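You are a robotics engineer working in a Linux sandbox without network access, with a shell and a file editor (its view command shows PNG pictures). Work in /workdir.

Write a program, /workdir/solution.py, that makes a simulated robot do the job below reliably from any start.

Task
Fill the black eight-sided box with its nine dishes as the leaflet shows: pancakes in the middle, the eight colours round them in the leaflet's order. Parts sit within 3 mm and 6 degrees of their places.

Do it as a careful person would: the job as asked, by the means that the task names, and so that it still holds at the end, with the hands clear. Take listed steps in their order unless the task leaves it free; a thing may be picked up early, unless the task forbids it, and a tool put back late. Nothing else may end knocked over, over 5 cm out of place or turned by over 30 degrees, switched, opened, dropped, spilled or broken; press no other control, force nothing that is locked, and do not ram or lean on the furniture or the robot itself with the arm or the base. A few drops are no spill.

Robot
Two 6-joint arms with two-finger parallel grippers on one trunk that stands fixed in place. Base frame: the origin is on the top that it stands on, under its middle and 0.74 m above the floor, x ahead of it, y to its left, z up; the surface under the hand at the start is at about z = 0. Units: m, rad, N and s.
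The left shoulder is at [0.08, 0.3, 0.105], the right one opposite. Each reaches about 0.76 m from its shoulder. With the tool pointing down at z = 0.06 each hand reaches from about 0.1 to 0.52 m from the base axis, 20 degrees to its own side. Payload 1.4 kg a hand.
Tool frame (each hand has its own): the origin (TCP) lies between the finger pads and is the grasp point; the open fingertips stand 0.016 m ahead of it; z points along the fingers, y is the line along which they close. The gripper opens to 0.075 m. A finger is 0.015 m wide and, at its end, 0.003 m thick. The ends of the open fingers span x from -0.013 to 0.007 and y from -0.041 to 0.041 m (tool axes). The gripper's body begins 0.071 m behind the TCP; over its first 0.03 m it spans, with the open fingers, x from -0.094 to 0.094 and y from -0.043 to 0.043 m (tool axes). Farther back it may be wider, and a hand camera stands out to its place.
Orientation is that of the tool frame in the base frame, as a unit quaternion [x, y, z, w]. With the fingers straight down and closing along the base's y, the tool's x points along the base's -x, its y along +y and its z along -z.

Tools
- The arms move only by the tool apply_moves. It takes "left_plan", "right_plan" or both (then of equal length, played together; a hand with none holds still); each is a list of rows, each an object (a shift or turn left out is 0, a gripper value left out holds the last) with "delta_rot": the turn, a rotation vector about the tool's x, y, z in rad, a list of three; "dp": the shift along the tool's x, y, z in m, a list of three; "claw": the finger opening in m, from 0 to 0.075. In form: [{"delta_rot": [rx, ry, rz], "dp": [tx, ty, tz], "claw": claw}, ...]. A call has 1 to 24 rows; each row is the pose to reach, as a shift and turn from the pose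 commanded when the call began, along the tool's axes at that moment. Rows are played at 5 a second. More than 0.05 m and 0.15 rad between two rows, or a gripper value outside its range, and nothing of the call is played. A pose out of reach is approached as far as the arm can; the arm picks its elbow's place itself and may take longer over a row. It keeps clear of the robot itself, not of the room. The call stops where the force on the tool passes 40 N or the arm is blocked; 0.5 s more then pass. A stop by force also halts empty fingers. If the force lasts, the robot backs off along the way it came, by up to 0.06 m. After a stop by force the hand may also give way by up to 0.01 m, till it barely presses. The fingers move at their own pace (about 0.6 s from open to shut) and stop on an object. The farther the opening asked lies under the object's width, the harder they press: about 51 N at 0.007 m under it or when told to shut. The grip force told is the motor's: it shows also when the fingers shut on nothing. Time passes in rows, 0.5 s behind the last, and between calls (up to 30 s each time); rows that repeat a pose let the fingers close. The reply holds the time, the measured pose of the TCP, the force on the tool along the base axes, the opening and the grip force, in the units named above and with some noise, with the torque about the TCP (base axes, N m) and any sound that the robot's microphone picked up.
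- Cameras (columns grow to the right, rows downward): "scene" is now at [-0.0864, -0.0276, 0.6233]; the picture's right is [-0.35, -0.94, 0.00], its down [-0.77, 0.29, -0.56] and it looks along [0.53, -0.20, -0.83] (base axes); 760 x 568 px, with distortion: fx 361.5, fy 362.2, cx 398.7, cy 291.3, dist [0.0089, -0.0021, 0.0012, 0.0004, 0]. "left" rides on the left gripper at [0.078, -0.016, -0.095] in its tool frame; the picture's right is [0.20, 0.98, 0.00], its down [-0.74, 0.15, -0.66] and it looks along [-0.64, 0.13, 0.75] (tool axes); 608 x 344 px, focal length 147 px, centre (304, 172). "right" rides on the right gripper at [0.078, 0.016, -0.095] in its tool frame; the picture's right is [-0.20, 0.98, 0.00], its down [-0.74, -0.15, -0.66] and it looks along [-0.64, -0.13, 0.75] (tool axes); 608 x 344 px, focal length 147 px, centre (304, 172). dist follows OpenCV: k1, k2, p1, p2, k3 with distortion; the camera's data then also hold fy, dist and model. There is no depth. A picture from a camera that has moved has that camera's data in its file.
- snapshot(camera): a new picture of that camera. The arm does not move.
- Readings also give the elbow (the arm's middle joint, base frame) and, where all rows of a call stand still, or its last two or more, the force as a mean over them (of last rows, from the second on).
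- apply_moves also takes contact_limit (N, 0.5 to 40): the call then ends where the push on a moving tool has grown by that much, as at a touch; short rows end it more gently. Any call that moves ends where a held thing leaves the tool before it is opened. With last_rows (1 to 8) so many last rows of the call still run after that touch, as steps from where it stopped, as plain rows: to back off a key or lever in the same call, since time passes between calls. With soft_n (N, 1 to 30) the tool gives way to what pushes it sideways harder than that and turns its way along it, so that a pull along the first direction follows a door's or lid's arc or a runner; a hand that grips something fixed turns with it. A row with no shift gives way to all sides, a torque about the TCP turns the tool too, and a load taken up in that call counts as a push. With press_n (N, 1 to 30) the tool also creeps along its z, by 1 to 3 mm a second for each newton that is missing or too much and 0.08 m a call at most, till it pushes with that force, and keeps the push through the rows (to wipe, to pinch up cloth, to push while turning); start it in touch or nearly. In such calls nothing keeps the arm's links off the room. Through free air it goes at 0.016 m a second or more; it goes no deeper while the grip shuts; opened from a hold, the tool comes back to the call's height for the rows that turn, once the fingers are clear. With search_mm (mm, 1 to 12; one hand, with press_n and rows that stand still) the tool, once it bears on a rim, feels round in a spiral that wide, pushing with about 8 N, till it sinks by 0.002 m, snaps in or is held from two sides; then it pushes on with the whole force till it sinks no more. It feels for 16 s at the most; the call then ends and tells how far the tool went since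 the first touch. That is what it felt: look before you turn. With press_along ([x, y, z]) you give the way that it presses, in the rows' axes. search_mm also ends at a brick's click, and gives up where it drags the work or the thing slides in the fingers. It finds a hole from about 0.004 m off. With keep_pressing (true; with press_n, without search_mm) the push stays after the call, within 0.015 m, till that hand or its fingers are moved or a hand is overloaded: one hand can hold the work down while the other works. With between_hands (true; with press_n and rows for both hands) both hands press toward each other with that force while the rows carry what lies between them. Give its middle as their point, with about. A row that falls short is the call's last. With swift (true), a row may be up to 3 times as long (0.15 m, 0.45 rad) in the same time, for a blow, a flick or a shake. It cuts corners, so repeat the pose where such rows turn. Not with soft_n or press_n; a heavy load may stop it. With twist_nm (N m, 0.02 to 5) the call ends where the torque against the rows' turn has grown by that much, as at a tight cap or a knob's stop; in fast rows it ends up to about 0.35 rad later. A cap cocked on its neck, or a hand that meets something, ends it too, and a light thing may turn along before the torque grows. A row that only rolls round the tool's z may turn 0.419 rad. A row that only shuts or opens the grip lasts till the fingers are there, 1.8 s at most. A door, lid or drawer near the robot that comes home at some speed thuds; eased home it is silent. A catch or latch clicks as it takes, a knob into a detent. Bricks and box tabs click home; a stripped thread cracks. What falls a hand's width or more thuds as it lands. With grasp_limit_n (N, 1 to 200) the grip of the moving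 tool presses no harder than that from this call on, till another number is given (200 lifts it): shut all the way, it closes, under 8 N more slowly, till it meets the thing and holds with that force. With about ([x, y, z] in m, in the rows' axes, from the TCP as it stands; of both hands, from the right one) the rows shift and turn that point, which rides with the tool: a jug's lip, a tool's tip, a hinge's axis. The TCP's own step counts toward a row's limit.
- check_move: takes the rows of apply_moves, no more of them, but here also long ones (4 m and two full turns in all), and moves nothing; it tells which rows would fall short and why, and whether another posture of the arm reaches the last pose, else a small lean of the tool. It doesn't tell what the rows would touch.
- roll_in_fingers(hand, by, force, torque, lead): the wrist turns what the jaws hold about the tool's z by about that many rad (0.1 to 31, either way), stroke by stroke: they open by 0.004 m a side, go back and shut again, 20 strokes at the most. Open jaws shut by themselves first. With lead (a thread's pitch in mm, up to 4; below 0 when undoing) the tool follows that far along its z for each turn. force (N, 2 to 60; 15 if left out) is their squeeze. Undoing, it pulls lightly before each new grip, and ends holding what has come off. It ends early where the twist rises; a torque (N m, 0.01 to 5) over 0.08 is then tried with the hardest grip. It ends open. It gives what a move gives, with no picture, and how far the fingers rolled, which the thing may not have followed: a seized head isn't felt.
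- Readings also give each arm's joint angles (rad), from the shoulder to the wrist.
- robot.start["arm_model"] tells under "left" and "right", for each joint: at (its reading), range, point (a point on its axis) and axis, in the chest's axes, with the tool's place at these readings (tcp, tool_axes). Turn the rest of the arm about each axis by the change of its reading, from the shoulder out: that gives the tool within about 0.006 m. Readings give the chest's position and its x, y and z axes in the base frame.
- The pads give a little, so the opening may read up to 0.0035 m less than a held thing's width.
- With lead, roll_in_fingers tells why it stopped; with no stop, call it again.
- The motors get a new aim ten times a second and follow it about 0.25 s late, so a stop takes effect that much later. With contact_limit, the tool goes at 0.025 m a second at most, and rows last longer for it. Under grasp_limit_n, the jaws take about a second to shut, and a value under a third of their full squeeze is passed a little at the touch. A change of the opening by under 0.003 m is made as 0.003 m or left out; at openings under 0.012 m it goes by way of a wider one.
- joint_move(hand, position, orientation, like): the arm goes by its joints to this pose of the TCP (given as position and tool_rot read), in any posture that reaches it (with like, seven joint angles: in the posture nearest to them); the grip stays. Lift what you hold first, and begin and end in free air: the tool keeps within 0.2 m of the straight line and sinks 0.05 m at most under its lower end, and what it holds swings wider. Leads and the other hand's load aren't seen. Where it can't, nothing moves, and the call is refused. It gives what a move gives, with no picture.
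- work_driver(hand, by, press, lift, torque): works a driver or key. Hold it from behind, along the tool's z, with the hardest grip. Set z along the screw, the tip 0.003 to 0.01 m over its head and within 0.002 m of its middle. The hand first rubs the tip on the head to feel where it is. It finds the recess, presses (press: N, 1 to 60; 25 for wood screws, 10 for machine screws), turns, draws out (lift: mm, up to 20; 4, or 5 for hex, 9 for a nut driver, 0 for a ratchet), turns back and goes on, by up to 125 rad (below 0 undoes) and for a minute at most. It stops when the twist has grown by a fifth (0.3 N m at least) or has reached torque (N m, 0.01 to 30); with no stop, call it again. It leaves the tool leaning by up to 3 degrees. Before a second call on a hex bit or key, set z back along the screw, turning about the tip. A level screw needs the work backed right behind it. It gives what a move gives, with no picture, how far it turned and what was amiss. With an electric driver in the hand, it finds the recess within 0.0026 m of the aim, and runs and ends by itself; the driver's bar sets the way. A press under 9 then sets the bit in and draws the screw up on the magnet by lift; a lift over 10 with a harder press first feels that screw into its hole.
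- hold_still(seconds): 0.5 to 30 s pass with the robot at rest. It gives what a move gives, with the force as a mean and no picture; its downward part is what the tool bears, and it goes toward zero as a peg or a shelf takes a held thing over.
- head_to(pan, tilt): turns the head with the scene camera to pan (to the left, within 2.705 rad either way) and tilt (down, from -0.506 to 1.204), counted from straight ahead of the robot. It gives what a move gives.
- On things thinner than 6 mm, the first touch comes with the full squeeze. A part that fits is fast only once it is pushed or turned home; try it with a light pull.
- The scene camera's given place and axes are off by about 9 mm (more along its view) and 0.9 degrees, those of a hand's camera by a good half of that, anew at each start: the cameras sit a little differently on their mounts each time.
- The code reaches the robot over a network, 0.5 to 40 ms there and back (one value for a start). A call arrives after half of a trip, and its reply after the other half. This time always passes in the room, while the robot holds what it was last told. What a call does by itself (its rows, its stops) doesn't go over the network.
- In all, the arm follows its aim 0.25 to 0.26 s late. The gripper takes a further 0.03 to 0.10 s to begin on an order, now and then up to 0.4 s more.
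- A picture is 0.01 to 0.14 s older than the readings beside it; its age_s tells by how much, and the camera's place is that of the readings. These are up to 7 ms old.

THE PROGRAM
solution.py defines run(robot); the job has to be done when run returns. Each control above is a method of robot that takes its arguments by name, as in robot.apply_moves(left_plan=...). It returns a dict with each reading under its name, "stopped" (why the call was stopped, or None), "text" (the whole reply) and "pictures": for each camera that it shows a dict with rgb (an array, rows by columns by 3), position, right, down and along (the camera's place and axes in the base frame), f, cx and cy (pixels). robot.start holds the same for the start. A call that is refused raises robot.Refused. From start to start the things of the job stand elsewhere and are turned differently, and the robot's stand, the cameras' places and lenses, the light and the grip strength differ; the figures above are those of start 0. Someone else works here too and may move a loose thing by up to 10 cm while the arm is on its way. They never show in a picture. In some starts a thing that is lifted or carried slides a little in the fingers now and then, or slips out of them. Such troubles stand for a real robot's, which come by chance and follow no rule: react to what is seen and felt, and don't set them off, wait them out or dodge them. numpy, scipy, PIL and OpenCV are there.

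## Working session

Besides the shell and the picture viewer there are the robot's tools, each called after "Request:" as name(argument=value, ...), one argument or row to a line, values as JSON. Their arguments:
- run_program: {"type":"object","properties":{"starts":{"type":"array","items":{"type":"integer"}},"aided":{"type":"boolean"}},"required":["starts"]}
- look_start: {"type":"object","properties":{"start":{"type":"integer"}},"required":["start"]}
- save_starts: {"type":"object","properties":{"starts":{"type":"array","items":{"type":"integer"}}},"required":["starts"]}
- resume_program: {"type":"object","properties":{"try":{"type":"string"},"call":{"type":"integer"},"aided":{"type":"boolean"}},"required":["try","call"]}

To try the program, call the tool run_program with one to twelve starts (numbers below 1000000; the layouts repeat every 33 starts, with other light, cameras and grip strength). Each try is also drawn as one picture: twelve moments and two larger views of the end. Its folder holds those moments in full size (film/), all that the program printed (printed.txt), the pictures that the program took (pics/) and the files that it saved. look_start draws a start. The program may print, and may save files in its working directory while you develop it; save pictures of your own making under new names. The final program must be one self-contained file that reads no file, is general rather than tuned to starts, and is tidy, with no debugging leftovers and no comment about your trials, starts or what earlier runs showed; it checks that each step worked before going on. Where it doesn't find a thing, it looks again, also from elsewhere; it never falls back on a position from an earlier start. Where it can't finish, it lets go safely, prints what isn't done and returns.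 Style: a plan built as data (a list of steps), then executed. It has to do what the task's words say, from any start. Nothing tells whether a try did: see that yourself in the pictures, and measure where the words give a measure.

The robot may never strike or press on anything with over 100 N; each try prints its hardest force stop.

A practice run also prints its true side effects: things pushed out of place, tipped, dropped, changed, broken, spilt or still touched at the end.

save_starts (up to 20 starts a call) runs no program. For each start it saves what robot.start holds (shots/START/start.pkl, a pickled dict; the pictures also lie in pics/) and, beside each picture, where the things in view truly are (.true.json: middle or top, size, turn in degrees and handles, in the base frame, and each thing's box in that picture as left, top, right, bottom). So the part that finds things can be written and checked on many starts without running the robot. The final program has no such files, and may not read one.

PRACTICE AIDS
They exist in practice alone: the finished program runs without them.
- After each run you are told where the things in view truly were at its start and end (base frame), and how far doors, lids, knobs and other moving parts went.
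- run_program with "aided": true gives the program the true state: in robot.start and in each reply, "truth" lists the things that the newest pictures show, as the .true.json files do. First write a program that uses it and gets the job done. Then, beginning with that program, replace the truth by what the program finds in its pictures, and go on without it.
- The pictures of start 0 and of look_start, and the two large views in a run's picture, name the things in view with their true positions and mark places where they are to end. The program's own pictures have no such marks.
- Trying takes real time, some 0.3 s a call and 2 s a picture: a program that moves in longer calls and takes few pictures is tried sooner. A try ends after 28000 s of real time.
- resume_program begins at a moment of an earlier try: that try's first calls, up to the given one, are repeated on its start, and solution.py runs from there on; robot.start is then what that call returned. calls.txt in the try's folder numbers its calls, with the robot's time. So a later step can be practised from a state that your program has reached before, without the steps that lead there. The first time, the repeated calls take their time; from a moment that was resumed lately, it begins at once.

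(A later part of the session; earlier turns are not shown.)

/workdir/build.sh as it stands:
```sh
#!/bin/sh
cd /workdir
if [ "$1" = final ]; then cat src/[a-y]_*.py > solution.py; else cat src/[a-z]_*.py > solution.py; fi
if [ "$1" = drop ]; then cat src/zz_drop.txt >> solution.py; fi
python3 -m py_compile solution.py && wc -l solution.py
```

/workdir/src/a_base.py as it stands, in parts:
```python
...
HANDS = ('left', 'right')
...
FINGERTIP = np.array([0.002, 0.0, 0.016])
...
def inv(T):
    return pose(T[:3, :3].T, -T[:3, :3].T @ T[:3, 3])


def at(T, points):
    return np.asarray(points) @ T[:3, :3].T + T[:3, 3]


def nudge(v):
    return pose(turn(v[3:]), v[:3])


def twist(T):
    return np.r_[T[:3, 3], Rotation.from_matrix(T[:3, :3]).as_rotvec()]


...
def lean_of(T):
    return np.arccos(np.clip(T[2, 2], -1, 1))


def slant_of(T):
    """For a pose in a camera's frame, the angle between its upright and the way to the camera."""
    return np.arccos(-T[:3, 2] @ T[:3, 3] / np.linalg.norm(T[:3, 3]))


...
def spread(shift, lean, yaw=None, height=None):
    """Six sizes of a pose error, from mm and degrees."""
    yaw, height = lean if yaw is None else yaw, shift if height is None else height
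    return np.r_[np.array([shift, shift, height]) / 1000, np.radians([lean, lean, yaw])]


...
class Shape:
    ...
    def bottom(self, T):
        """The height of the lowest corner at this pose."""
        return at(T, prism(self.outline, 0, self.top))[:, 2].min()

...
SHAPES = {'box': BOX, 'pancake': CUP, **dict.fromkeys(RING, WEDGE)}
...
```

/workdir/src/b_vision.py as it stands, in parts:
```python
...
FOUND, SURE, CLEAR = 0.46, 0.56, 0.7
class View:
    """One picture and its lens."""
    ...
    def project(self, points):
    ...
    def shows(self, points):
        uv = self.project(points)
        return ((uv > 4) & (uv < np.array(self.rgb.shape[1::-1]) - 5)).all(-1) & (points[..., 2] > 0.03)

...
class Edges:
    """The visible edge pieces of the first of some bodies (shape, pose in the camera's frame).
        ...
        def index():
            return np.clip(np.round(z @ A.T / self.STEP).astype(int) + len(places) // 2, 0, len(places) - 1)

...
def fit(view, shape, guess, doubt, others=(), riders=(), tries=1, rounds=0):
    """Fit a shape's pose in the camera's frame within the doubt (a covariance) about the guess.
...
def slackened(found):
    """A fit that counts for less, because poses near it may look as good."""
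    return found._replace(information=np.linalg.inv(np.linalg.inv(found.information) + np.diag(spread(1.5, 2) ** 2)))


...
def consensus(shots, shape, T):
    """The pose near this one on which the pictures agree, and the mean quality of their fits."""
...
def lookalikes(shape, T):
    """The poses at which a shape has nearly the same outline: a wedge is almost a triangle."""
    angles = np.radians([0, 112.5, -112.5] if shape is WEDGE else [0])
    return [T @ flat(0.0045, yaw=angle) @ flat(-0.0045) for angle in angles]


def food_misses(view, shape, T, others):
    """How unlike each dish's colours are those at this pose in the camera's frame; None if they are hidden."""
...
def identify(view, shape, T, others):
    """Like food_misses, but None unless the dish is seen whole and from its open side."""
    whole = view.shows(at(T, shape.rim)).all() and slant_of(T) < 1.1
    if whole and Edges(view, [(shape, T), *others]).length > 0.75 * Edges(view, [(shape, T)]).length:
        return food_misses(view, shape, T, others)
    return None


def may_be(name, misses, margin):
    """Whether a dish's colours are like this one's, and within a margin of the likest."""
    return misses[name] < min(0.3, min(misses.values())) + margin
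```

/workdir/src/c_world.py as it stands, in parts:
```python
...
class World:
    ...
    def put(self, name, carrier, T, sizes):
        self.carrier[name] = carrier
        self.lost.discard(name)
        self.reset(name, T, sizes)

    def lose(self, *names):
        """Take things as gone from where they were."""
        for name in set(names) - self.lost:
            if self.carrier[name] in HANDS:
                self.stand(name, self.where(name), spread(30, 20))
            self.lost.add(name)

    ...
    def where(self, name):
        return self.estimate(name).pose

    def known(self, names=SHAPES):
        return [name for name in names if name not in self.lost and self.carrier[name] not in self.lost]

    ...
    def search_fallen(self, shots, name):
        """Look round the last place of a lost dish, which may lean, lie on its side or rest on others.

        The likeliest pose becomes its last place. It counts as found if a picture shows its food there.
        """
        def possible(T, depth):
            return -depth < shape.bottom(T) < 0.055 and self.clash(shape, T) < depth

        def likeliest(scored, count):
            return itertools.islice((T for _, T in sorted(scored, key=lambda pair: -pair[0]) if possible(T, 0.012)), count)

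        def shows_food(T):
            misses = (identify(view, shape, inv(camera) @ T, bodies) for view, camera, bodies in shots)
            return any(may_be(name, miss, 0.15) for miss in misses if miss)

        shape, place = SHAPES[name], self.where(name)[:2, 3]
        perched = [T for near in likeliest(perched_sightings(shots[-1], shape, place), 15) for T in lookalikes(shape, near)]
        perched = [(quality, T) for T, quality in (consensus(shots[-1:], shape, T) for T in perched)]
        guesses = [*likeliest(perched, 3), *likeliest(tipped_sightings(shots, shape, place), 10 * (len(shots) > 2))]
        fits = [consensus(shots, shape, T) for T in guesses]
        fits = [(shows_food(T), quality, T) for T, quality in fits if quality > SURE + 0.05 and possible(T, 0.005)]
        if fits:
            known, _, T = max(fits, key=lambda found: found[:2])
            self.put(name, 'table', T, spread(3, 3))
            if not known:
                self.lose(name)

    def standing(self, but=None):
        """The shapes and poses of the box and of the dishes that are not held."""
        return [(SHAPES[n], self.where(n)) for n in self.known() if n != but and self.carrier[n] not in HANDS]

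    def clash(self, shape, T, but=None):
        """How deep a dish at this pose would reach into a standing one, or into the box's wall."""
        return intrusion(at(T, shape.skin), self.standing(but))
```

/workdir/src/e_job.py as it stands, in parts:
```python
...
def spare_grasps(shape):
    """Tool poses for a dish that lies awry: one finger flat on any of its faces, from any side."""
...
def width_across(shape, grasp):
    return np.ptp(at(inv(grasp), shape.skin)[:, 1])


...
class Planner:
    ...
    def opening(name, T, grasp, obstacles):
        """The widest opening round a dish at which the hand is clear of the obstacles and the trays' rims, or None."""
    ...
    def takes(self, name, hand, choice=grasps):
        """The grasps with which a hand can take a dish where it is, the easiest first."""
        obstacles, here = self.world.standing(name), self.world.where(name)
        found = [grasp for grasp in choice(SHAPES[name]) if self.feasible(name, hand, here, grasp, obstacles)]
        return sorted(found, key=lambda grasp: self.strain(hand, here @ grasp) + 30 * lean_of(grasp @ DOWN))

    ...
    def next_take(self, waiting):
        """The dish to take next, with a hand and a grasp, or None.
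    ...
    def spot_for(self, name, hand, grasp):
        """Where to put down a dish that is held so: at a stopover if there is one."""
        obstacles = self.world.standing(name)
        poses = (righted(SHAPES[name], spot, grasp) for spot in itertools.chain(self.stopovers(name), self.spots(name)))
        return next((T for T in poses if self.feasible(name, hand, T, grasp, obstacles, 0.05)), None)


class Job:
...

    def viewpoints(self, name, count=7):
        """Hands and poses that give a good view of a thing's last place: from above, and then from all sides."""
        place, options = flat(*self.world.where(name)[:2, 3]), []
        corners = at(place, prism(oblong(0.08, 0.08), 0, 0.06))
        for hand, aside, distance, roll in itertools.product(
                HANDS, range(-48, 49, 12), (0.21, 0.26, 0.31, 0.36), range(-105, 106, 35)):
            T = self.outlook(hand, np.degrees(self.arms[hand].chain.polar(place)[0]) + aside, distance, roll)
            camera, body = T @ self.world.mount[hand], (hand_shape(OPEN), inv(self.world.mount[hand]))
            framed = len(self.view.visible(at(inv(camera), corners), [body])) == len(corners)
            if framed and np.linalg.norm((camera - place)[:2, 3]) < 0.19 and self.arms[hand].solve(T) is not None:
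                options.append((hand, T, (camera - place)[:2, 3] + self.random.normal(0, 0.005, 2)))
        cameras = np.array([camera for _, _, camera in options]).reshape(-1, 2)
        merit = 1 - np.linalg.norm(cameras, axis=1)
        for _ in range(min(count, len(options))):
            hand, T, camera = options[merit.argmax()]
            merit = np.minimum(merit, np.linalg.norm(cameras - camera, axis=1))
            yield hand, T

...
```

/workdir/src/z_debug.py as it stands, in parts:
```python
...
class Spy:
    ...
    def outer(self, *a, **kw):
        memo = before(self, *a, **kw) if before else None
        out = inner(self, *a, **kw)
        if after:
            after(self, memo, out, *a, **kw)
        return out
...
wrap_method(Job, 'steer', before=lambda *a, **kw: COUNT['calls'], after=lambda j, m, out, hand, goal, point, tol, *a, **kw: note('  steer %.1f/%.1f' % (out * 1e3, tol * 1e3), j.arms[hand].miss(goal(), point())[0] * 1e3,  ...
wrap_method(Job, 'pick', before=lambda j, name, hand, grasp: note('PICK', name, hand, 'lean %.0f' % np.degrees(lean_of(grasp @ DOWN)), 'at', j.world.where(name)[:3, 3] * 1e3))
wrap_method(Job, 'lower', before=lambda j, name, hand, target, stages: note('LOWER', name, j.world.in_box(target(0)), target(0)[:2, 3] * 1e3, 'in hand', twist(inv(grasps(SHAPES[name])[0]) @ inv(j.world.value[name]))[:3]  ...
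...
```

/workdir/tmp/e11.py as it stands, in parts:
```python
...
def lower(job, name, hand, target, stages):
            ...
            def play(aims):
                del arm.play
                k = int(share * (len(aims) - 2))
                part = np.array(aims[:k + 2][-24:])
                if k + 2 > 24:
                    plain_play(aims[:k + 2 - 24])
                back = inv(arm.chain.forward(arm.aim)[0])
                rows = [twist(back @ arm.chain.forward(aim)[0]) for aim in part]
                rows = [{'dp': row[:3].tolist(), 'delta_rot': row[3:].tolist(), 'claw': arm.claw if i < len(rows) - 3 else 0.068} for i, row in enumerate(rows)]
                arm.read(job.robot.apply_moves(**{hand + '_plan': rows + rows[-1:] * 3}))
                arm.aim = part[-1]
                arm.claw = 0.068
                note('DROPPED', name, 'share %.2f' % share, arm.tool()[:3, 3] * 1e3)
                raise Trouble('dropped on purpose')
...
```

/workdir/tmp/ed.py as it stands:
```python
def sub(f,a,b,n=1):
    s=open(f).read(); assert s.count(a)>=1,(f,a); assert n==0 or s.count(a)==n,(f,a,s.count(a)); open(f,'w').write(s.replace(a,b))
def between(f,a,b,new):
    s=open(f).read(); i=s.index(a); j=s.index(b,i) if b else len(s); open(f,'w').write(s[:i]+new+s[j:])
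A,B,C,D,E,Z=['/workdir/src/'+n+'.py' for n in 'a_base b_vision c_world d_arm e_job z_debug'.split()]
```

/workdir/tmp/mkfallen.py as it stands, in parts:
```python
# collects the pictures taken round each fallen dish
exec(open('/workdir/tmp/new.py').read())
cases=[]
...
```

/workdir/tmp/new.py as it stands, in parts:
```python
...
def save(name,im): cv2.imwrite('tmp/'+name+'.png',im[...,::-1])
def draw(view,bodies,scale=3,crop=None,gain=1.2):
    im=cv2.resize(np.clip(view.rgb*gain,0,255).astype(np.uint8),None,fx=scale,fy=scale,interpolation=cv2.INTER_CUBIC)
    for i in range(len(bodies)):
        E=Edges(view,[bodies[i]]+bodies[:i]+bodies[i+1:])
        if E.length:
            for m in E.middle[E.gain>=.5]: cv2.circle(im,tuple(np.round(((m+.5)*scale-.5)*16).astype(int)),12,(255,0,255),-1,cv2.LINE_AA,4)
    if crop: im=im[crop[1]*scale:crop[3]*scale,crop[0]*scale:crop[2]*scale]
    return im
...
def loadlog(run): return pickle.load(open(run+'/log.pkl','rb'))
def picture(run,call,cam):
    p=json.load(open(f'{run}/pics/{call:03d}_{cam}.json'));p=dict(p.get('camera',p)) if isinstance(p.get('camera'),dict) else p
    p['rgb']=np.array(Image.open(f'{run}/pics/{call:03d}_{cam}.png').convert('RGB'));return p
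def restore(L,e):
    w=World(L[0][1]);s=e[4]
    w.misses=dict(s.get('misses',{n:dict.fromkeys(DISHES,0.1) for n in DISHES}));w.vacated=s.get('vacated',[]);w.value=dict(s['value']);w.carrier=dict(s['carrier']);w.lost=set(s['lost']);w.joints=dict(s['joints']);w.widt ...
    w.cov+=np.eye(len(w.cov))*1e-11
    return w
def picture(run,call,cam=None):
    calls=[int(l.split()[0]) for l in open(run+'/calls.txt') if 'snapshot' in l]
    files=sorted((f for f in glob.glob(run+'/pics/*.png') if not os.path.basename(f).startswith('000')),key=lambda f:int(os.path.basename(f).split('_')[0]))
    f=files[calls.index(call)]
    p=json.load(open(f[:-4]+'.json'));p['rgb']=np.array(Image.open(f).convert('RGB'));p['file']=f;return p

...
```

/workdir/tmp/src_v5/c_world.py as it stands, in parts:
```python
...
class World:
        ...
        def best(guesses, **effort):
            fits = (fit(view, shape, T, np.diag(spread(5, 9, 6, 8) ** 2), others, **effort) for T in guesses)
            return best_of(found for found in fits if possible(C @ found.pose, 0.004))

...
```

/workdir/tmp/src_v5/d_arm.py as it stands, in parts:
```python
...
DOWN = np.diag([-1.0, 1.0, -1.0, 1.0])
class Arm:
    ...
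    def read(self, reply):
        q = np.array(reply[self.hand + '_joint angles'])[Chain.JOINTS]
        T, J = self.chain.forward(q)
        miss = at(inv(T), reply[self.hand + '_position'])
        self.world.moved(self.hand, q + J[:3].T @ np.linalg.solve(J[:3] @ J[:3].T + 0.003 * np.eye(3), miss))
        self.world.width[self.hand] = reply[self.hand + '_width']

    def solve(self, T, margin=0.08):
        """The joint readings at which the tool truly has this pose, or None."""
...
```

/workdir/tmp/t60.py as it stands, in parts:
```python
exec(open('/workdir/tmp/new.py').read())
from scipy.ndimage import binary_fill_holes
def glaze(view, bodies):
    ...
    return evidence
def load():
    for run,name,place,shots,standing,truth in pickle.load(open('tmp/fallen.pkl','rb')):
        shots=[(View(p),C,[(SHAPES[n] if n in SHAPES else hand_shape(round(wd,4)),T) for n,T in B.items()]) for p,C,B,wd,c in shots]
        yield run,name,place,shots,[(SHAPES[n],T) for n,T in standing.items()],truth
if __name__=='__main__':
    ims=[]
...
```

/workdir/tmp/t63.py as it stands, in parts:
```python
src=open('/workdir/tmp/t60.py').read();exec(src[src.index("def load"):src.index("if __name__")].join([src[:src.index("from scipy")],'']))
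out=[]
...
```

```bash
cd /workdir; export OMP_NUM_THREADS=1; (timeout 550 python3 tmp/t22.py > tmp/o0.txt 2>&1 &) ; cat > tmp/t64.py <<'EOF'
src=open('/workdir/tmp/t60.py').read();exec(src[src.index("def load"):src.index("if __name__")].join([src[:src.index("from scipy")],'']))
found={ (r,c):T for k in (0,1) for r,n,c,T in pickle.load(open('tmp/fallen_found%d.pkl'%k,'rb'))}
for k,(run,name,place,shots,standing,truth) in enumerate(load()):
    calls=[s[4] for s in pickle.load(open('tmp/fallen.pkl','rb'))[k][3]]
    T=found[run,calls[-1]];shape=SHAPES[name]
    print(run,name,truth['centre'],truth['tilt'],truth['yaw'],at(T,shape.middle)*1e3,np.degrees(lean_of(T)))
    ims=[]
    for (view,C,bodies),c in zip(shots,calls):
        X=inv(C)@T
        m=food_misses(view,shape,X,bodies)
        print('  ',c,'whole',view.shows(at(X,shape.rim)).all(),'slant %.2f'%slant_of(X),'share %.2f'%(Edges(view,[(shape,X),*bodies]).length/(1e-9+Edges(view,[(shape,X)]).length)), m and ('%.2f'%m[name],min(m,key=m.get),'%.2f'%min(m.values())))
        if name=='beef':
            u=view.project(at(X,shape.middle)).astype(int);x0=np.clip(u[0]-70,0,608-140);y0=np.clip(u[1]-70,0,344-140)
            ims.append(draw(view,[(shape,X),*bodies],3,(x0,y0,x0+140,y0+140)))
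    if ims: save('a',np.vstack([np.hstack(ims[:3]),np.hstack(ims[3:]+[ims[0]*0])]))
EOF
python3 tmp/t64.py
```

```text
runs/011_start5 red pepper [0.325, -0.295, 0.021] 90 41.0 [ 329.27 -292.25   24.06] 88.41821725916328
   31 whole False slant 1.71 share 1.00 None
   34 whole True slant 1.85 share 1.00 None
   36 whole True slant 1.10 share 1.00 ('0.83', 'radish', '0.09')
   38 whole True slant 2.24 share 1.00 None
   40 whole True slant 1.75 share 1.00 None
   42 whole True slant 1.33 share 1.00 None
   44 whole False slant 1.53 share 0.00 None
runs/011_start5 red pepper [0.325, -0.295, 0.021] 90 41.0 [ 331.62 -293.69   30.18] 89.92044429928677
   83 whole True slant 1.95 share 1.00 None
   85 whole True slant 1.26 share 1.00 None
   87 whole True slant 1.87 share 1.00 None
   90 whole True slant 1.78 share 1.00 None
   92 whole True slant 1.36 share 1.00 None
runs/011_start7 cucumber [0.289, -0.091, 0.021] 90 4.0 [285.72 -95.2   26.93] 90.64738661759245
   358 whole True slant 1.30 share 1.00 None
   361 whole True slant 1.69 share 1.00 None
   364 whole True slant 1.02 share 0.96 ('0.27', 'cucumber', '0.27')
   366 whole False slant 0.86 share 0.83 ('0.16', 'cucumber', '0.16')
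   368 whole True slant 1.51 share 1.00 None
   370 whole True slant 1.76 share 1.00 None
   373 whole True slant 1.18 share 0.83 None
runs/011_start7 cucumber [0.289, -0.091, 0.021] 90 4.0 [286.11 -93.66  23.29] 91.06629823834696
   411 whole False slant 1.38 share 1.00 None
   413 whole True slant 1.04 share 0.97 ('0.12', 'cucumber', '0.12')
   418 whole True slant 1.71 share 1.00 None
   421 whole True slant 1.18 share 0.89 None
   423 whole True slant 0.94 share 0.79 ('0.13', 'cucumber', '0.13')
   426 whole True slant 1.38 share 1.00 None
   428 whole True slant 1.75 share 1.00 None
runs/011_start1 beef [0.274, -0.287, 0.031] 56 168.0 [ 277.66 -285.98   37.44] 56.188197148254474
   158 whole False slant 1.05 share 0.00 None
   161 whole True slant 1.65 share 1.00 None
   164 whole True slant 1.19 share 1.00 None
   167 whole True slant 1.41 share 1.00 None
   169 whole True slant 0.54 share 1.00 ('1.00', 'carrot', '1.00')
runs/011_start4 red cabbage [0.199, -0.323, 0.031] 49 -36.0 [ 194.32 -317.93   33.74] 49.7190884871528
   59 whole True slant 0.88 share 1.00 ('0.18', 'red cabbage', '0.18')
   61 whole True slant 0.97 share 1.00 ('0.15', 'red cabbage', '0.15')
   63 whole False slant 0.92 share 1.00 ('0.14', 'red cabbage', '0.14')
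   65 whole False slant 0.44 share 0.00 None
   67 whole False slant 0.78 share 0.00 None
runs/011_start2 pancake [0.281, -0.11, 0.066] 0 111.0 [ 281.3  -111.21   67.11] 1.099914841825193
   458 whole True slant 0.14 share 1.00 ('0.01', 'pancake', '0.01')
   460 whole True slant 0.64 share 1.00 ('0.02', 'pancake', '0.02')
   462 whole True slant 0.68 share 1.00 ('0.04', 'pancake', '0.04')
   466 whole True slant 0.68 share 1.00 ('0.04', 'pancake', '0.04')
   471 whole True slant 0.58 share 0.65 ('0.02', 'pancake', '0.02')
   474 whole True slant 0.60 share 1.00 ('0.02', 'pancake', '0.02')
   477 whole True slant 0.44 share 1.00 ('0.03', 'pancake', '0.03')
```

View /workdir/tmp/a.png

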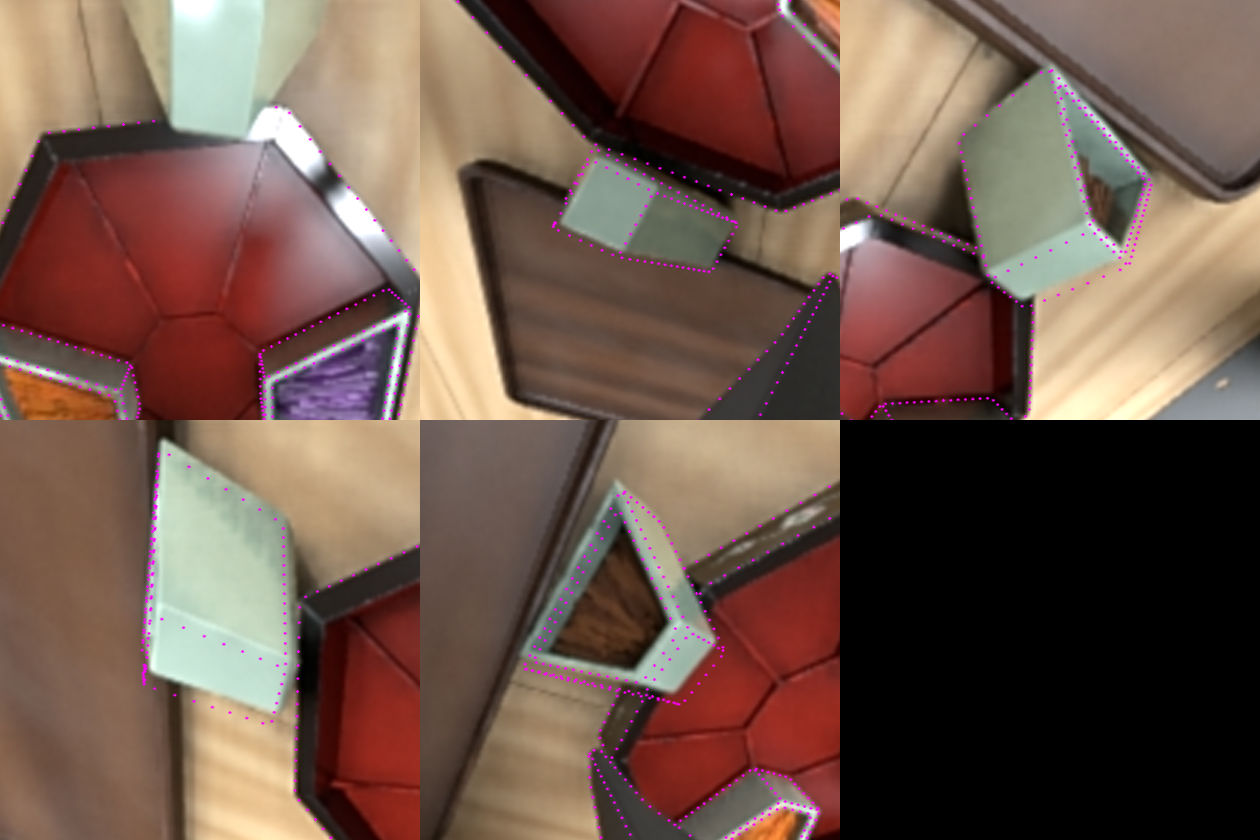

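```bash
cd /workdir; export OMP_NUM_THREADS=1; cp -r src tmp/src_v6; cat > tmp/e24.py <<'EOF'
exec(open('/workdir/tmp/ed.py').read())
between(B,'def consensus(','def lookalikes(','''def consensus(shots, shape, T):
    """The pose near this one on which the pictures agree, and the mean quality of their fits."""
    quality = 1.0
    for sizes in (spread(5, 9), spread(2.5, 4), spread(1.5, 2)):
        fits = [(camera, fit(view, shape, inv(camera) @ T, np.diag(sizes ** 2), bodies, tries=2))
                for view, camera, bodies in shots if quality > FOUND]
        fits = [slackened(found._replace(pose=camera @ found.pose)) for camera, found in fits if found.length]
        if not fits:
            return T, 0.0
        weights = [found.information * np.exp(10 * found.quality) for found in fits]
        pull = sum(weight @ twist(inv(T) @ found.pose) for weight, found in zip(weights, fits))
        T, quality = T @ nudge(np.linalg.solve(sum(weights), pull)), np.mean([found.quality for found in fits])
    return T, quality


''')
EOF
python3 tmp/e24.py; timeout 560 python3 tmp/t63.py 0; cat tmp/o0.txt
```

```text
runs/011_start5 red pepper [0.325, -0.295, 0.021] 90 41.0
   1 lost [ 283. -240.   28.] lean   0 yaw   -7 12s
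   2 lost [ 283. -240.   28.] lean   0 yaw   -7 9s
   3 lost [ 331. -295.   26.] lean  90 yaw   41 13s
   4 lost [ 330. -293.   24.] lean  89 yaw   35 14s
   5 lost [ 328. -297.   28.] lean  81 yaw   16 18s
   6 lost [ 328. -297.   28.] lean  81 yaw   16 19s
   7 lost [ 328. -297.   28.] lean  81 yaw   16 23s
runs/011_start7 cucumber [0.289, -0.091, 0.021] 90 4.0
   1 lost [ 322. -128.   28.] lean   0 yaw  -90 12s
   2 lost [ 322. -128.   28.] lean   0 yaw  -90 11s
   3 FOUND [287. -95.  23.] lean  88 yaw   -4 16s
runs/011_start1 beef [0.274, -0.287, 0.031] 56 168.0
   1 lost [ 295. -238.   28.] lean   0 yaw  176 10s
   2 lost [ 295. -238.   28.] lean   0 yaw  176 9s
   3 lost [ 280. -285.   37.] lean  57 yaw  168 13s
   4 lost [ 275. -284.   39.] lean  57 yaw  170 13s
   5 FOUND [ 276. -288.   33.] lean  56 yaw  168 16s
runs/011_start2 pancake [0.281, -0.11, 0.066] 0 111.0
   1 FOUND [ 281. -111.   67.] lean   1 yaw  -24 5s
0 [] per age eef rot oom olk8 ish*r ish ber*r ber ake8 1s
1 [] per age rot eef*r eef oom olk15 ish*r ish ber*r ber ake15 1s
2 [] per eef rot age*r age oom15 ber ish*r ish olk*l olk ake*l ake 2s
3 [] per age eef rot oom olk ish*r ish ber*r ber ake8 1s
4 ['red cabbage'] per eef rot oom ish*r ish olk*r15 olk ber*r ber ake 1s
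5 [] per age rot eef*r eef oom olk8 ish*r ish ber*r ber ake15 1s
6 [] per rot age eef*r eef oom ish*r8 ish olk*l olk ber*r ber ake15 2s
7 [] per age rot eef*r eef oom ish*r ish olk*r15 olk ber*r ber ake*l ake 2s
8 [] per age eef rot oom ish*l ish olk*l olk ber*r ber ake*l15 ake 2s
9 [] per age eef rot oom15 ish*r ish olk*l olk ber*r ber ake15 1s
10 [] per age eef rot oom ish*r8 ish olk*l olk ber*r ber ake*l ake 2s
11 [] per age eef rot oom olk8 ish*r ish ber*r ber ake8 1s
12 ['red cabbage'] per rot eef*r eef oom ish olk8 ber*r ber ake*l ake 1s
13 [] per eef rot age*r age oom*l oom ish*l ish olk*l olk ber*r ber ake15 3s
14 [] per8 age rot eef*r eef oom8 ish*r ish olk*r15 olk ber*r ber ake8 2s
15 [] per eef rot age*r age oom ish8 olk*l olk ber*r ber ake*l ake 2s
16 [] per age eef rot oom ish*l ish olk*r8 olk ber*r ber ake 1s
17 ['red cabbage'] per eef rot oom olk15 ish*r ish ber*r ber ake 1s
18 [] per age eef rot oom15 olk15 ish*r8 ish ber*r ber ake*l ake 1s
19 [] per age rot eef*r eef oom ish*r ish olk*r8 olk ber*r ber ake 2s
20 [] rot per*r per age*r age eef*r eef oom ber ish*r8 ish olk*l olk ake15 2s
21 [] per age eef rot ish*r15 ish olk*l olk ber*r8 ber oom*l oom ake*l ake 11s
22 [] per rot age eef*r eef ber oom*l oom ish*r8 ish olk*l olk ake15 2s
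23 [] per age eef rot oom ish*r ish olk*r15 olk ber*r ber ake*l ake 2s
24 [] per age eef rot oom olk ish*r ish ber*r ber ake 1s
25 [] per eef rot age*r age oom ish olk15 ber ake*l ake 1s
26 [] per age eef rot oom ish*r ish olk*r8 olk ber*r ber ake15 1s
27 [] per eef rot age*r age oom ish*r8 ish olk*l olk ber*r ber ake*l ake 2s
28 [] age eef rot per*r per oom ish*r8 ish olk*l olk ber*r ber ake*l8 ake 2s
29 [] per age eef rot oom ish*r ish olk*l olk ber*r ber ake8 1s
30 [] per age eef rot oom*l oom ish*r ish olk*l olk ber*l ber ake15 2s
31 [] per8 age rot eef*r eef oom ish*r ish olk*r8 olk ber*r ber ake15 1s
32 [] per age rot eef*r eef oom ish*r8 ish olk*l olk ber*r ber ake*l ake 2s
[-2.97 -2.72 -1.95  5.92 13.41]
```

```bash
cd /workdir; export OMP_NUM_THREADS=1; cat > tmp/e25.py <<'EOF'
exec(open('/workdir/tmp/ed.py').read())
between(C,'        def shows_food(T):','        shape, place = SHAPES[name], self.where(name)[:2, 3]','''        def likeness(T):
            """1 if a picture shows the dish's food at this pose, -1 if there is plainly no dish, else 0."""
            views = [misses for misses in (identify(view, shape, inv(camera) @ T, bodies) for view, camera, bodies in shots) if misses]
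            return max((1 if may_be(name, misses, 0.15) else -(misses[name] == 1) for misses in views), default=0)

''')
between(C,'        fits = [(shows_food(T), quality, T)','    def standing(','''        fits = [(likeness(T), quality, T) for T, quality in fits if quality > SURE + 0.05 and possible(T, 0.005)]
        like, _, T = max(fits, key=lambda found: found[:2], default=(-1, 0, None))
        if like >= 0:
            self.put(name, 'table', T, spread(3, 3))
        if like == 0:
            self.lose(name)

''')
EOF
python3 tmp/e25.py; (timeout 560 python3 tmp/t63.py 0 > tmp/o0.txt &); timeout 560 python3 tmp/t63.py 1; sleep 20; cat tmp/o0.txt
```

```text
runs/011_start5 red pepper [0.325, -0.295, 0.021] 90 41.0
   1 lost [ 335. -303.   27.] lean  62 yaw  -40 10s
   2 lost [ 335. -303.   27.] lean  62 yaw  -40 9s
   3 lost [ 335. -303.   27.] lean  62 yaw  -40 12s
   4 lost [ 335. -303.   27.] lean  62 yaw  -40 14s
   5 lost [ 335. -303.   27.] lean  62 yaw  -40 16s
runs/011_start7 cucumber [0.289, -0.091, 0.021] 90 4.0
runs/011_start5 red pepper [0.325, -0.295, 0.021] 90 41.0
   1 lost [ 283. -240.   28.] lean   0 yaw   -7 11s
   2 lost [ 283. -240.   28.] lean   0 yaw   -7 8s
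   3 lost [ 331. -295.   26.] lean  90 yaw   41 12s
   4 lost [ 330. -293.   24.] lean  89 yaw   35 13sTraceback (most recent call last):
  File "/workdir/tmp/t63.py", line 9, in <module>
    t0=time.time();w.search_fallen(shots[:n],name);T=w.where(name)
                   ~~~~~~~~~~~~~~~^^^^^^^^^^^^^^^^
  File "src/c_world.py", line 366, in search_fallen
    fits = [(likeness(T), quality, T) for T, quality in fits if quality > SURE + 0.05 and possible(T, 0.005)]
             ~~~~~~~~^^^
  File "src/c_world.py", line 359, in likeness
    return max((1 if may_be(name, misses, 0.15) else -(misses[name] == 1) for misses in views), default=0)
  File "src/c_world.py", line 359, in <genexpr>
    return max((1 if may_be(name, misses, 0.15) else -(misses[name] == 1) for misses in views), default=0)
                                                     ^^^^^^^^^^^^^^^^^^^^
TypeError: The numpy boolean negative, the `-` operator, is not supported, use the `~` operator or the logical_not function instead.
Traceback (most recent call last):
  File "/workdir/tmp/t63.py", line 9, in <module>
    t0=time.time();w.search_fallen(shots[:n],name);T=w.where(name)
                   ~~~~~~~~~~~~~~~^^^^^^^^^^^^^^^^
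  File "src/c_world.py", line 366, in search_fallen
    fits = [(likeness(T), quality, T) for T, quality in fits if quality > SURE + 0.05 and possible(T, 0.005)]
             ~~~~~~~~^^^
  File "src/c_world.py", line 359, in likeness
    return max((1 if may_be(name, misses, 0.15) else -(misses[name] == 1) for misses in views), default=0)
  File "src/c_world.py", line 359, in <genexpr>
    return max((1 if may_be(name, misses, 0.15) else -(misses[name] == 1) for misses in views), default=0)
                                                     ^^^^^^^^^^^^^^^^^^^^
TypeError: The numpy boolean negative, the `-` operator, is not supported, use the `~` operator or the logical_not function instead.
```

```bash
cd /workdir; export OMP_NUM_THREADS=1; python3 - <<'EOF'
exec(open('/workdir/tmp/ed.py').read())
sub(C,"-(misses[name] == 1) for","-int(misses[name] == 1) for")
EOF
cat > tmp/t65.py <<'EOF'
src=open('/workdir/tmp/t60.py').read();exec(src[src.index("def load"):src.index("if __name__")].join([src[:src.index("from scipy")],'']))
k,n=int(sys.argv[1]),int(sys.argv[2])
run,name,place,shots,standing,truth=load()[k];shape=SHAPES[name];print(run,name,truth['centre'],truth['tilt'],truth['yaw'])
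L=loadlog(run);calls=[s[4] for s in pickle.load(open('tmp/fallen.pkl','rb'))[k][3]]
e=[e for e in L if e[0]=='state' and e[1]==calls[-1]][0];w=restore(L,e);w.put(name,'table',place,spread(3,3));w.lose(name)
plain=consensus;best=[]
def consensus(s,sh,T):
    T2,q=plain(s,sh,T)
    if len(s)>1:
        print((at(T,shape.middle)*1e3).round(),'%3.0f'%np.degrees(lean_of(T)),'->',(at(T2,shape.middle)*1e3).round(),'lean %3.0f yaw %4.0f q %.2f bottom %.1f clash %.1f'%(np.degrees(lean_of(T2)),np.degrees(np.arctan2(-T2[1,1],-T2[0,1])),q,shape.bottom(T2)*1e3,w.clash(shape,T2)*1e3));best.append((q,T2))
    return T2,q
w.search_fallen(shots[:n],name)
T=max(best,key=lambda b:b[0])[1];ims=[]
for view,C,bodies in shots[:n]:
    X=inv(C)@T;u=view.project(at(X,shape.middle)).astype(int);x0=np.clip(u[0]-70,0,608-140);y0=np.clip(u[1]-70,0,344-140)
    ims.append(draw(view,[(shape,X),*bodies],3,(x0,y0,x0+140,y0+140)))
ims+=[ims[0]*0]*6
save('a',np.vstack([np.hstack(ims[:3]),np.hstack(ims[3:6])]))
EOF
python3 tmp/t65.py 1 5
```

```text
Traceback (most recent call last):
  File "/workdir/tmp/t65.py", line 3, in <module>
    run,name,place,shots,standing,truth=load()[k];shape=SHAPES[name];print(run,name,truth['centre'],truth['tilt'],truth['yaw'])
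                                        ~~~~~~^^^
TypeError: 'generator' object is not subscriptable
```

View /workdir/tmp/a.png

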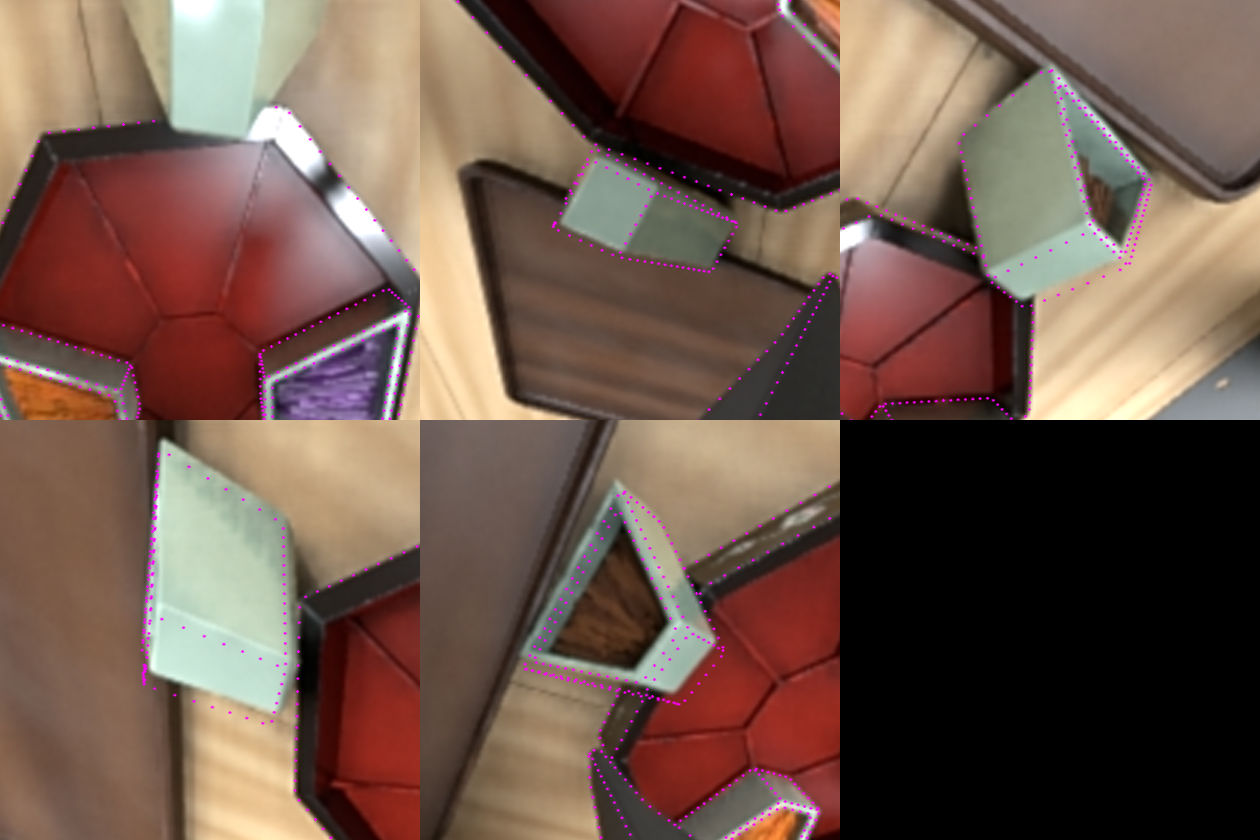

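```bash
cd /workdir; export OMP_NUM_THREADS=1; sed -i 's/=load()\[k\]/=list(load())[k]/' tmp/t65.py; python3 tmp/t65.py 1 5; cp tmp/a.png tmp/b.png;  python3 tmp/t65.py 0 5
```

```text
runs/011_start5 red pepper [0.325, -0.295, 0.021] 90 41.0
[ 297. -177.   16.]   1 -> [ 296. -169.   10.] lean   1 yaw  -53 q 0.42 bottom -8.2 clash 0.0
[ 299. -176.   14.]   2 -> [ 300. -166.    7.] lean   2 yaw  -52 q 0.46 bottom -12.4 clash 0.0
[ 303. -168.   13.]   4 -> [ 303. -160.    8.] lean   5 yaw -163 q 0.43 bottom -12.2 clash 1.4
[ 333. -297.   22.]  90 -> [ 330. -297.   33.] lean  92 yaw -144 q 0.55 bottom 8.9 clash 0.0
[ 333. -293.   22.]  90 -> [ 330. -297.   34.] lean  91 yaw   43 q 0.55 bottom 9.9 clash 0.0
[ 333. -293.   22.]  90 -> [ 331. -297.   32.] lean  96 yaw -154 q 0.52 bottom 6.3 clash 0.0
[ 337. -293.   29.]  90 -> [ 334. -295.   34.] lean  98 yaw   32 q 0.49 bottom 4.6 clash 0.0
[ 337. -289.   29.]  90 -> [ 333. -295.   37.] lean  92 yaw -138 q 0.55 bottom 8.6 clash 0.0
[ 333. -293.   22.]  90 -> [ 330. -296.   34.] lean  91 yaw   42 q 0.58 bottom 9.8 clash 0.0
[ 337. -289.   29.]  90 -> [ 332. -295.   35.] lean  98 yaw   31 q 0.46 bottom 2.5 clash 0.0
[ 341. -285.   22.]  90 -> [ 336. -292.   34.] lean  91 yaw   40 q 0.52 bottom 8.9 clash 0.0
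[ 333. -297.   22.]  90 -> [ 330. -297.   35.] lean  87 yaw -133 q 0.52 bottom 10.0 clash 0.0
[ 329. -293.   27.]  70 -> [ 330. -296.   34.] lean  91 yaw   42 q 0.58 bottom 9.9 clash 0.0
runs/011_start5 red pepper [0.325, -0.295, 0.021] 90 41.0
[ 290. -169.   11.]   1 -> [ 295. -167.   10.] lean   1 yaw  -52 q 0.00 bottom -8.9 clash 0.0
[ 296. -172.   15.]   6 -> [ 295. -171.   16.] lean   3 yaw   60 q 0.00 bottom -3.1 clash 0.0
[ 300. -209.   17.]  21 -> [ 305. -206.   14.] lean  12 yaw -104 q 0.00 bottom -9.8 clash 3.3
[ 331. -296.   22.]  90 -> [ 328. -297.   29.] lean 100 yaw -166 q 0.54 bottom 3.7 clash 0.0
[ 331. -296.   22.]  90 -> [ 327. -297.   30.] lean 100 yaw -166 q 0.54 bottom 4.1 clash 0.0
[ 335. -292.   29.]  90 -> [ 330. -295.   35.] lean 100 yaw   29 q 0.49 bottom 0.6 clash 0.0
[ 331. -296.   22.]  90 -> [ 328. -297.   27.] lean  81 yaw   16 q 0.63 bottom 2.6 clash 0.0
[ 335. -292.   29.]  90 -> [ 329. -295.   36.] lean 101 yaw   29 q 0.47 bottom 3.0 clash 0.0
[ 327. -292.   22.]  90 -> [ 328. -297.   28.] lean  81 yaw   16 q 0.63 bottom 2.6 clash 0.0
[ 331. -296.   22.]  90 -> [ 328. -291.   21.] lean  95 yaw -152 q 0.60 bottom -0.8 clash 0.0
[ 339. -292.   22.]  90 -> [ 338. -291.   28.] lean 100 yaw -135 q 0.51 bottom 1.0 clash 0.0
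[ 335. -296.   29.]  90 -> [ 329. -295.   37.] lean 101 yaw   28 q 0.46 bottom 2.7 clash 0.0
[ 331. -292.   29.]  90 -> [ 330. -294.   35.] lean  81 yaw -149 q 0.52 bottom 3.4 clash 0.0
```

View /workdir/tmp/b.png

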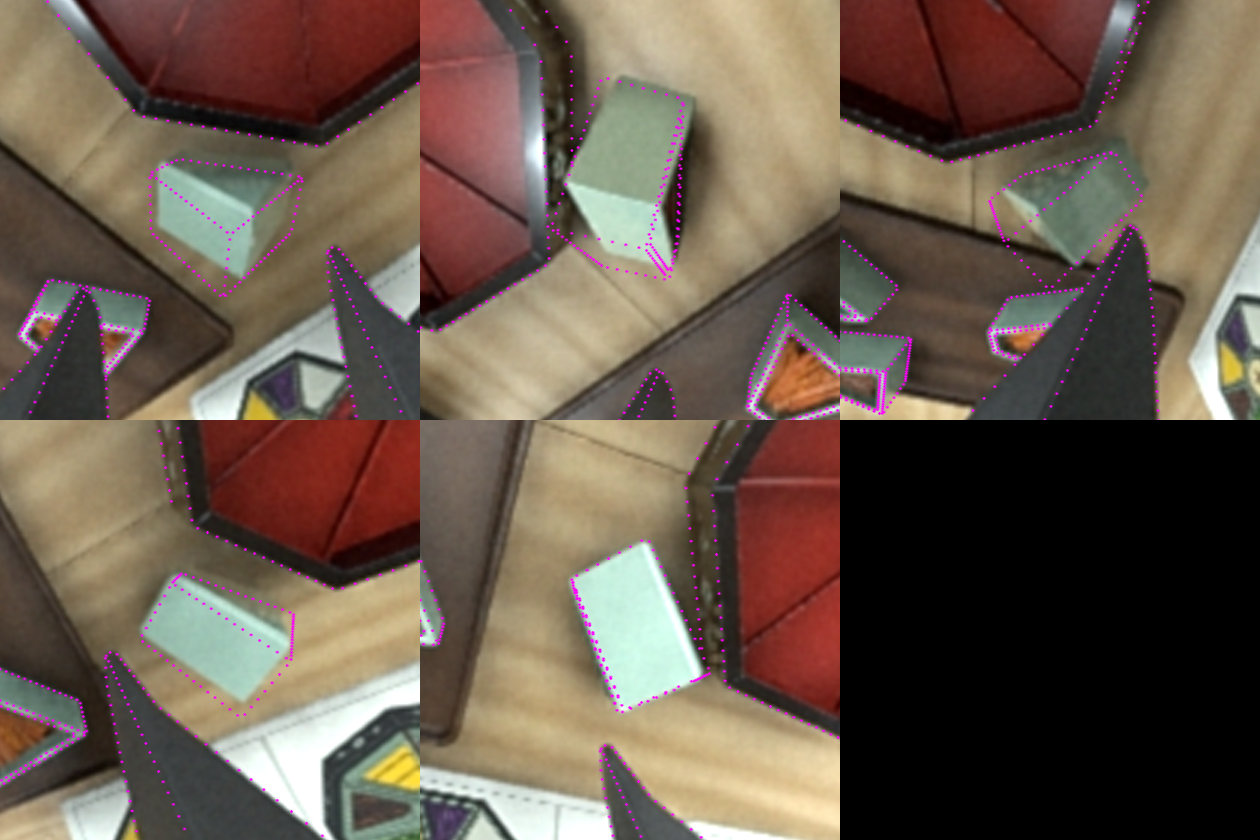

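```bash
cd /workdir; export OMP_NUM_THREADS=1; cat > tmp/e26.py <<'EOF'
exec(open('/workdir/tmp/ed.py').read())
between(B,'def consensus(','def lookalikes(','''def consensus(shots, shape, T):
    """The pose near this one on which the pictures agree, and the mean quality of their fits.

    Each picture counts for little along its line of sight.
    """
    for sizes in (spread(5, 9), spread(2.5, 4), spread(1.5, 2)):
        weight, pull, qualities = 0, 0, []
        for view, camera, bodies in shots:
            found = fit(view, shape, inv(camera) @ T, np.diag(sizes ** 2), bodies, tries=2)
            if found.length:
                along = np.r_[0.1 * inv(found.pose)[:3, 3], 0, 0, 0]
                information = np.linalg.inv(np.linalg.inv(slackened(found).information) + np.outer(along, along))
                information *= np.exp(5 * found.quality)
                weight, pull = weight + information, pull + information @ twist(inv(T) @ camera @ found.pose)
                qualities.append(found.quality)
        if not qualities or np.mean(qualities) < FOUND:
            return T, 0.0
        T = T @ nudge(np.linalg.solve(weight, pull))
    return T, np.mean(qualities)


''')
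EOF
python3 tmp/e26.py;  (timeout 560 python3 tmp/t63.py 0 > tmp/o0.txt &); timeout 560 python3 tmp/t63.py 1; sleep 40; cat tmp/o0.txt
```

```text
runs/011_start5 red pepper [0.325, -0.295, 0.021] 90 41.0
   1 lost [ 335. -303.   27.] lean  62 yaw  -40 10s
   2 lost [ 335. -303.   27.] lean  62 yaw  -40 9s
   3 lost [ 335. -303.   27.] lean  62 yaw  -40 12s
   4 lost [ 335. -303.   27.] lean  62 yaw  -40 14s
   5 lost [ 335. -303.   27.] lean  62 yaw  -40 16s
runs/011_start7 cucumber [0.289, -0.091, 0.021] 90 4.0
   1 lost [ 348. -148.   42.] lean  10 yaw    8 12s
   2 lost [ 348. -148.   42.] lean  10 yaw    8 10s
   3 FOUND [286. -93.  23.] lean  91 yaw    7 15s
runs/011_start4 red cabbage [0.199, -0.323, 0.031] 49 -36.0
   1 FOUND [ 194. -318.   34.] lean  50 yaw  -36 10s
runs/011_start5 red pepper [0.325, -0.295, 0.021] 90 41.0
   1 lost [ 283. -240.   28.] lean   0 yaw   -7 11s
   2 lost [ 283. -240.   28.] lean   0 yaw   -7 9s
   3 lost [ 330. -293.   19.] lean  89 yaw   37 12s
   4 lost [ 330. -293.   20.] lean  88 yaw   33 14s
   5 FOUND [ 330. -294.   20.] lean  87 yaw   29 16s
runs/011_start7 cucumber [0.289, -0.091, 0.021] 90 4.0
   1 lost [ 322. -128.   28.] lean   0 yaw  -90 11s
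   2 lost [ 322. -128.   28.] lean   0 yaw  -90 10s
   3 FOUND [287. -94.  22.] lean  90 yaw    3 14s
runs/011_start1 beef [0.274, -0.287, 0.031] 56 168.0
   1 lost [ 295. -238.   28.] lean   0 yaw  176 10s
   2 lost [ 295. -238.   28.] lean   0 yaw  176 9s
   3 lost [ 276. -288.   32.] lean  56 yaw  168 12s
   4 lost [ 276. -289.   32.] lean  57 yaw  168 13s
```

```bash
cd /workdir; export OMP_NUM_THREADS=1; sleep 30; cat tmp/o0.txt | tail -4; cat > tmp/t66.py <<'EOF'
exec(open('/workdir/tmp/new.py').read())
class R: pass
for run,name,call,T in [x for k in (0,1) for x in pickle.load(open('tmp/fallen_found%d.pkl'%k,'rb'))]:
    L=loadlog(run);e=[e for e in L if e[0]=='state' and e[1]==call][0]
    r=R();r.start=L[0][1];j=Job(r);w=restore(L,e);j.world=w;j.planner.world=w
    for a in j.arms.values(): a.world=w
    j.view=View(picture(run,call))
    w.put(name,'table',T,spread(3,3));P=j.planner;t0=time.time();shape=SHAPES[name]
    print(run,name,at(T,shape.middle)*1e3,'lean %.0f'%np.degrees(lean_of(T)),'known',len(w.known()),'viewpoints',len(list(j.viewpoints(name))),'%.0fs'%(time.time()-t0));t0=time.time()
    print('  takes',[len(P.takes(name,h,spare_grasps)) for h in HANDS],len(spare_grasps(shape)),'%.0fs'%(time.time()-t0))
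    mv=P.next_take([name])
    if mv:
        n,h,g=mv;print('  ',n,h,'tool lean %.0f'%np.degrees(lean_of(w.where(n)@g@DOWN)),'grasp lean %.0f'%np.degrees(lean_of(g@DOWN)),'close',g[:3,1],'width %.1f'%(width_across(SHAPES[n],g)*1e3),'tip',at(g,FINGERTIP)*1e3,'open',P.opening(n,w.where(n),g,w.standing(n)),'%.0fs'%(time.time()-t0))
        S=P.spot_for(n,h,g)
        if S is not None: print('   spot',S[:3,3]*1e3,'dish lean %.0f tool lean %.0f'%(np.degrees(lean_of(S)),np.degrees(lean_of(S@g@DOWN))),'%.0fs'%(time.time()-t0))
    else: print('   NONE','%.0fs'%(time.time()-t0))
EOF
timeout 500 python3 tmp/t66.py
```

```text
   4 lost [ 276. -289.   32.] lean  57 yaw  168 13s
   5 FOUND [ 276. -288.   33.] lean  56 yaw  168 16s
runs/011_start2 pancake [0.281, -0.11, 0.066] 0 111.0
   1 FOUND [ 281. -111.   67.] lean   1 yaw  -24 5s
runs/011_start5 red pepper [ 330.34 -293.95   20.14] lean 87 known 10 viewpoints 7 1s
  takes [0, 3] 126 0s
   red pepper right tool lean 8 grasp lean 90 close [ 0.  0. -1.] width 29.8 tip [18.99 19.81 17.9 ] open 0.05 0s
   spot [ 278.92 -466.36   19.76] dish lean 35 tool lean 55 0s
runs/011_start7 cucumber [286.59 -93.76  22.22] lean 90 known 10 viewpoints 7 1s
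  takes [5, 4] 126 0s
   cucumber right tool lean 38 grasp lean 90 close [ 0.  0. -1.] width 29.8 tip [ 4.99 11.41 17.9 ] open 0.05 0s
   spot [258.52  12.46  27.97] dish lean 35 tool lean 55 1s
runs/011_start1 beef [ 275.66 -288.22   32.58] lean 56 known 10 viewpoints 7 1s
  takes [0, 2] 126 0s
   beef right tool lean 37 grasp lean 90 close [ 0.  0. -1.] width 29.8 tip [-13.89  -0.66  17.9 ] open 0.044 0s
   spot [ 282.28 -367.55   25.37] dish lean 35 tool lean 55 0s
runs/011_start2 pancake [ 281.3  -111.21   67.11] lean 1 known 9 viewpoints 7 1s
  takes [9, 24] 152 0s
   pancake right tool lean 1 grasp lean 0 close [0.71 0.71 0.  ] width 56.0 tip [-2.83  2.83 34.2 ] open 0.075 0s
   spot [252.38  16.92   5.  ] dish lean 0 tool lean 0 1s
runs/011_start5 red pepper [ 335.16 -303.     26.99] lean 62 known 10 viewpoints 7 1s
  takes [0, 5] 126 0s
   red pepper right tool lean 25 grasp lean 45 close [1. 0. 0.] width 55.3 tip [ 0.   -0.76 22.08] open 0.075 0s
   spot [ 280.39 -461.19   16.65] dish lean 20 tool lean 25 0s
runs/011_start7 cucumber [286.19 -93.32  22.91] lean 91 known 10 viewpoints 7 1s
  takes [4, 4] 126 0s
   cucumber right tool lean 39 grasp lean 90 close [ 0.  0. -1.] width 29.8 tip [ 4.99 11.41 17.9 ] open 0.05 0s
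   spot [258.53  12.45  27.97] dish lean 35 tool lean 55 1s
runs/011_start4 red cabbage [ 194.32 -317.93   33.74] lean 50 known 9 viewpoints 7 1s
  takes [0, 11] 126 0s
   red cabbage right tool lean 36 grasp lean 15 close [0.38 0.92 0.  ] width 62.9 tip [13.26  5.96 16.92] open 0.075 0s
   spot [ 220.76 -397.55    5.  ] dish lean 0 tool lean 15 0s
```

```bash
cd /workdir; ./build.sh drop
```

```text
1911 solution.py
```

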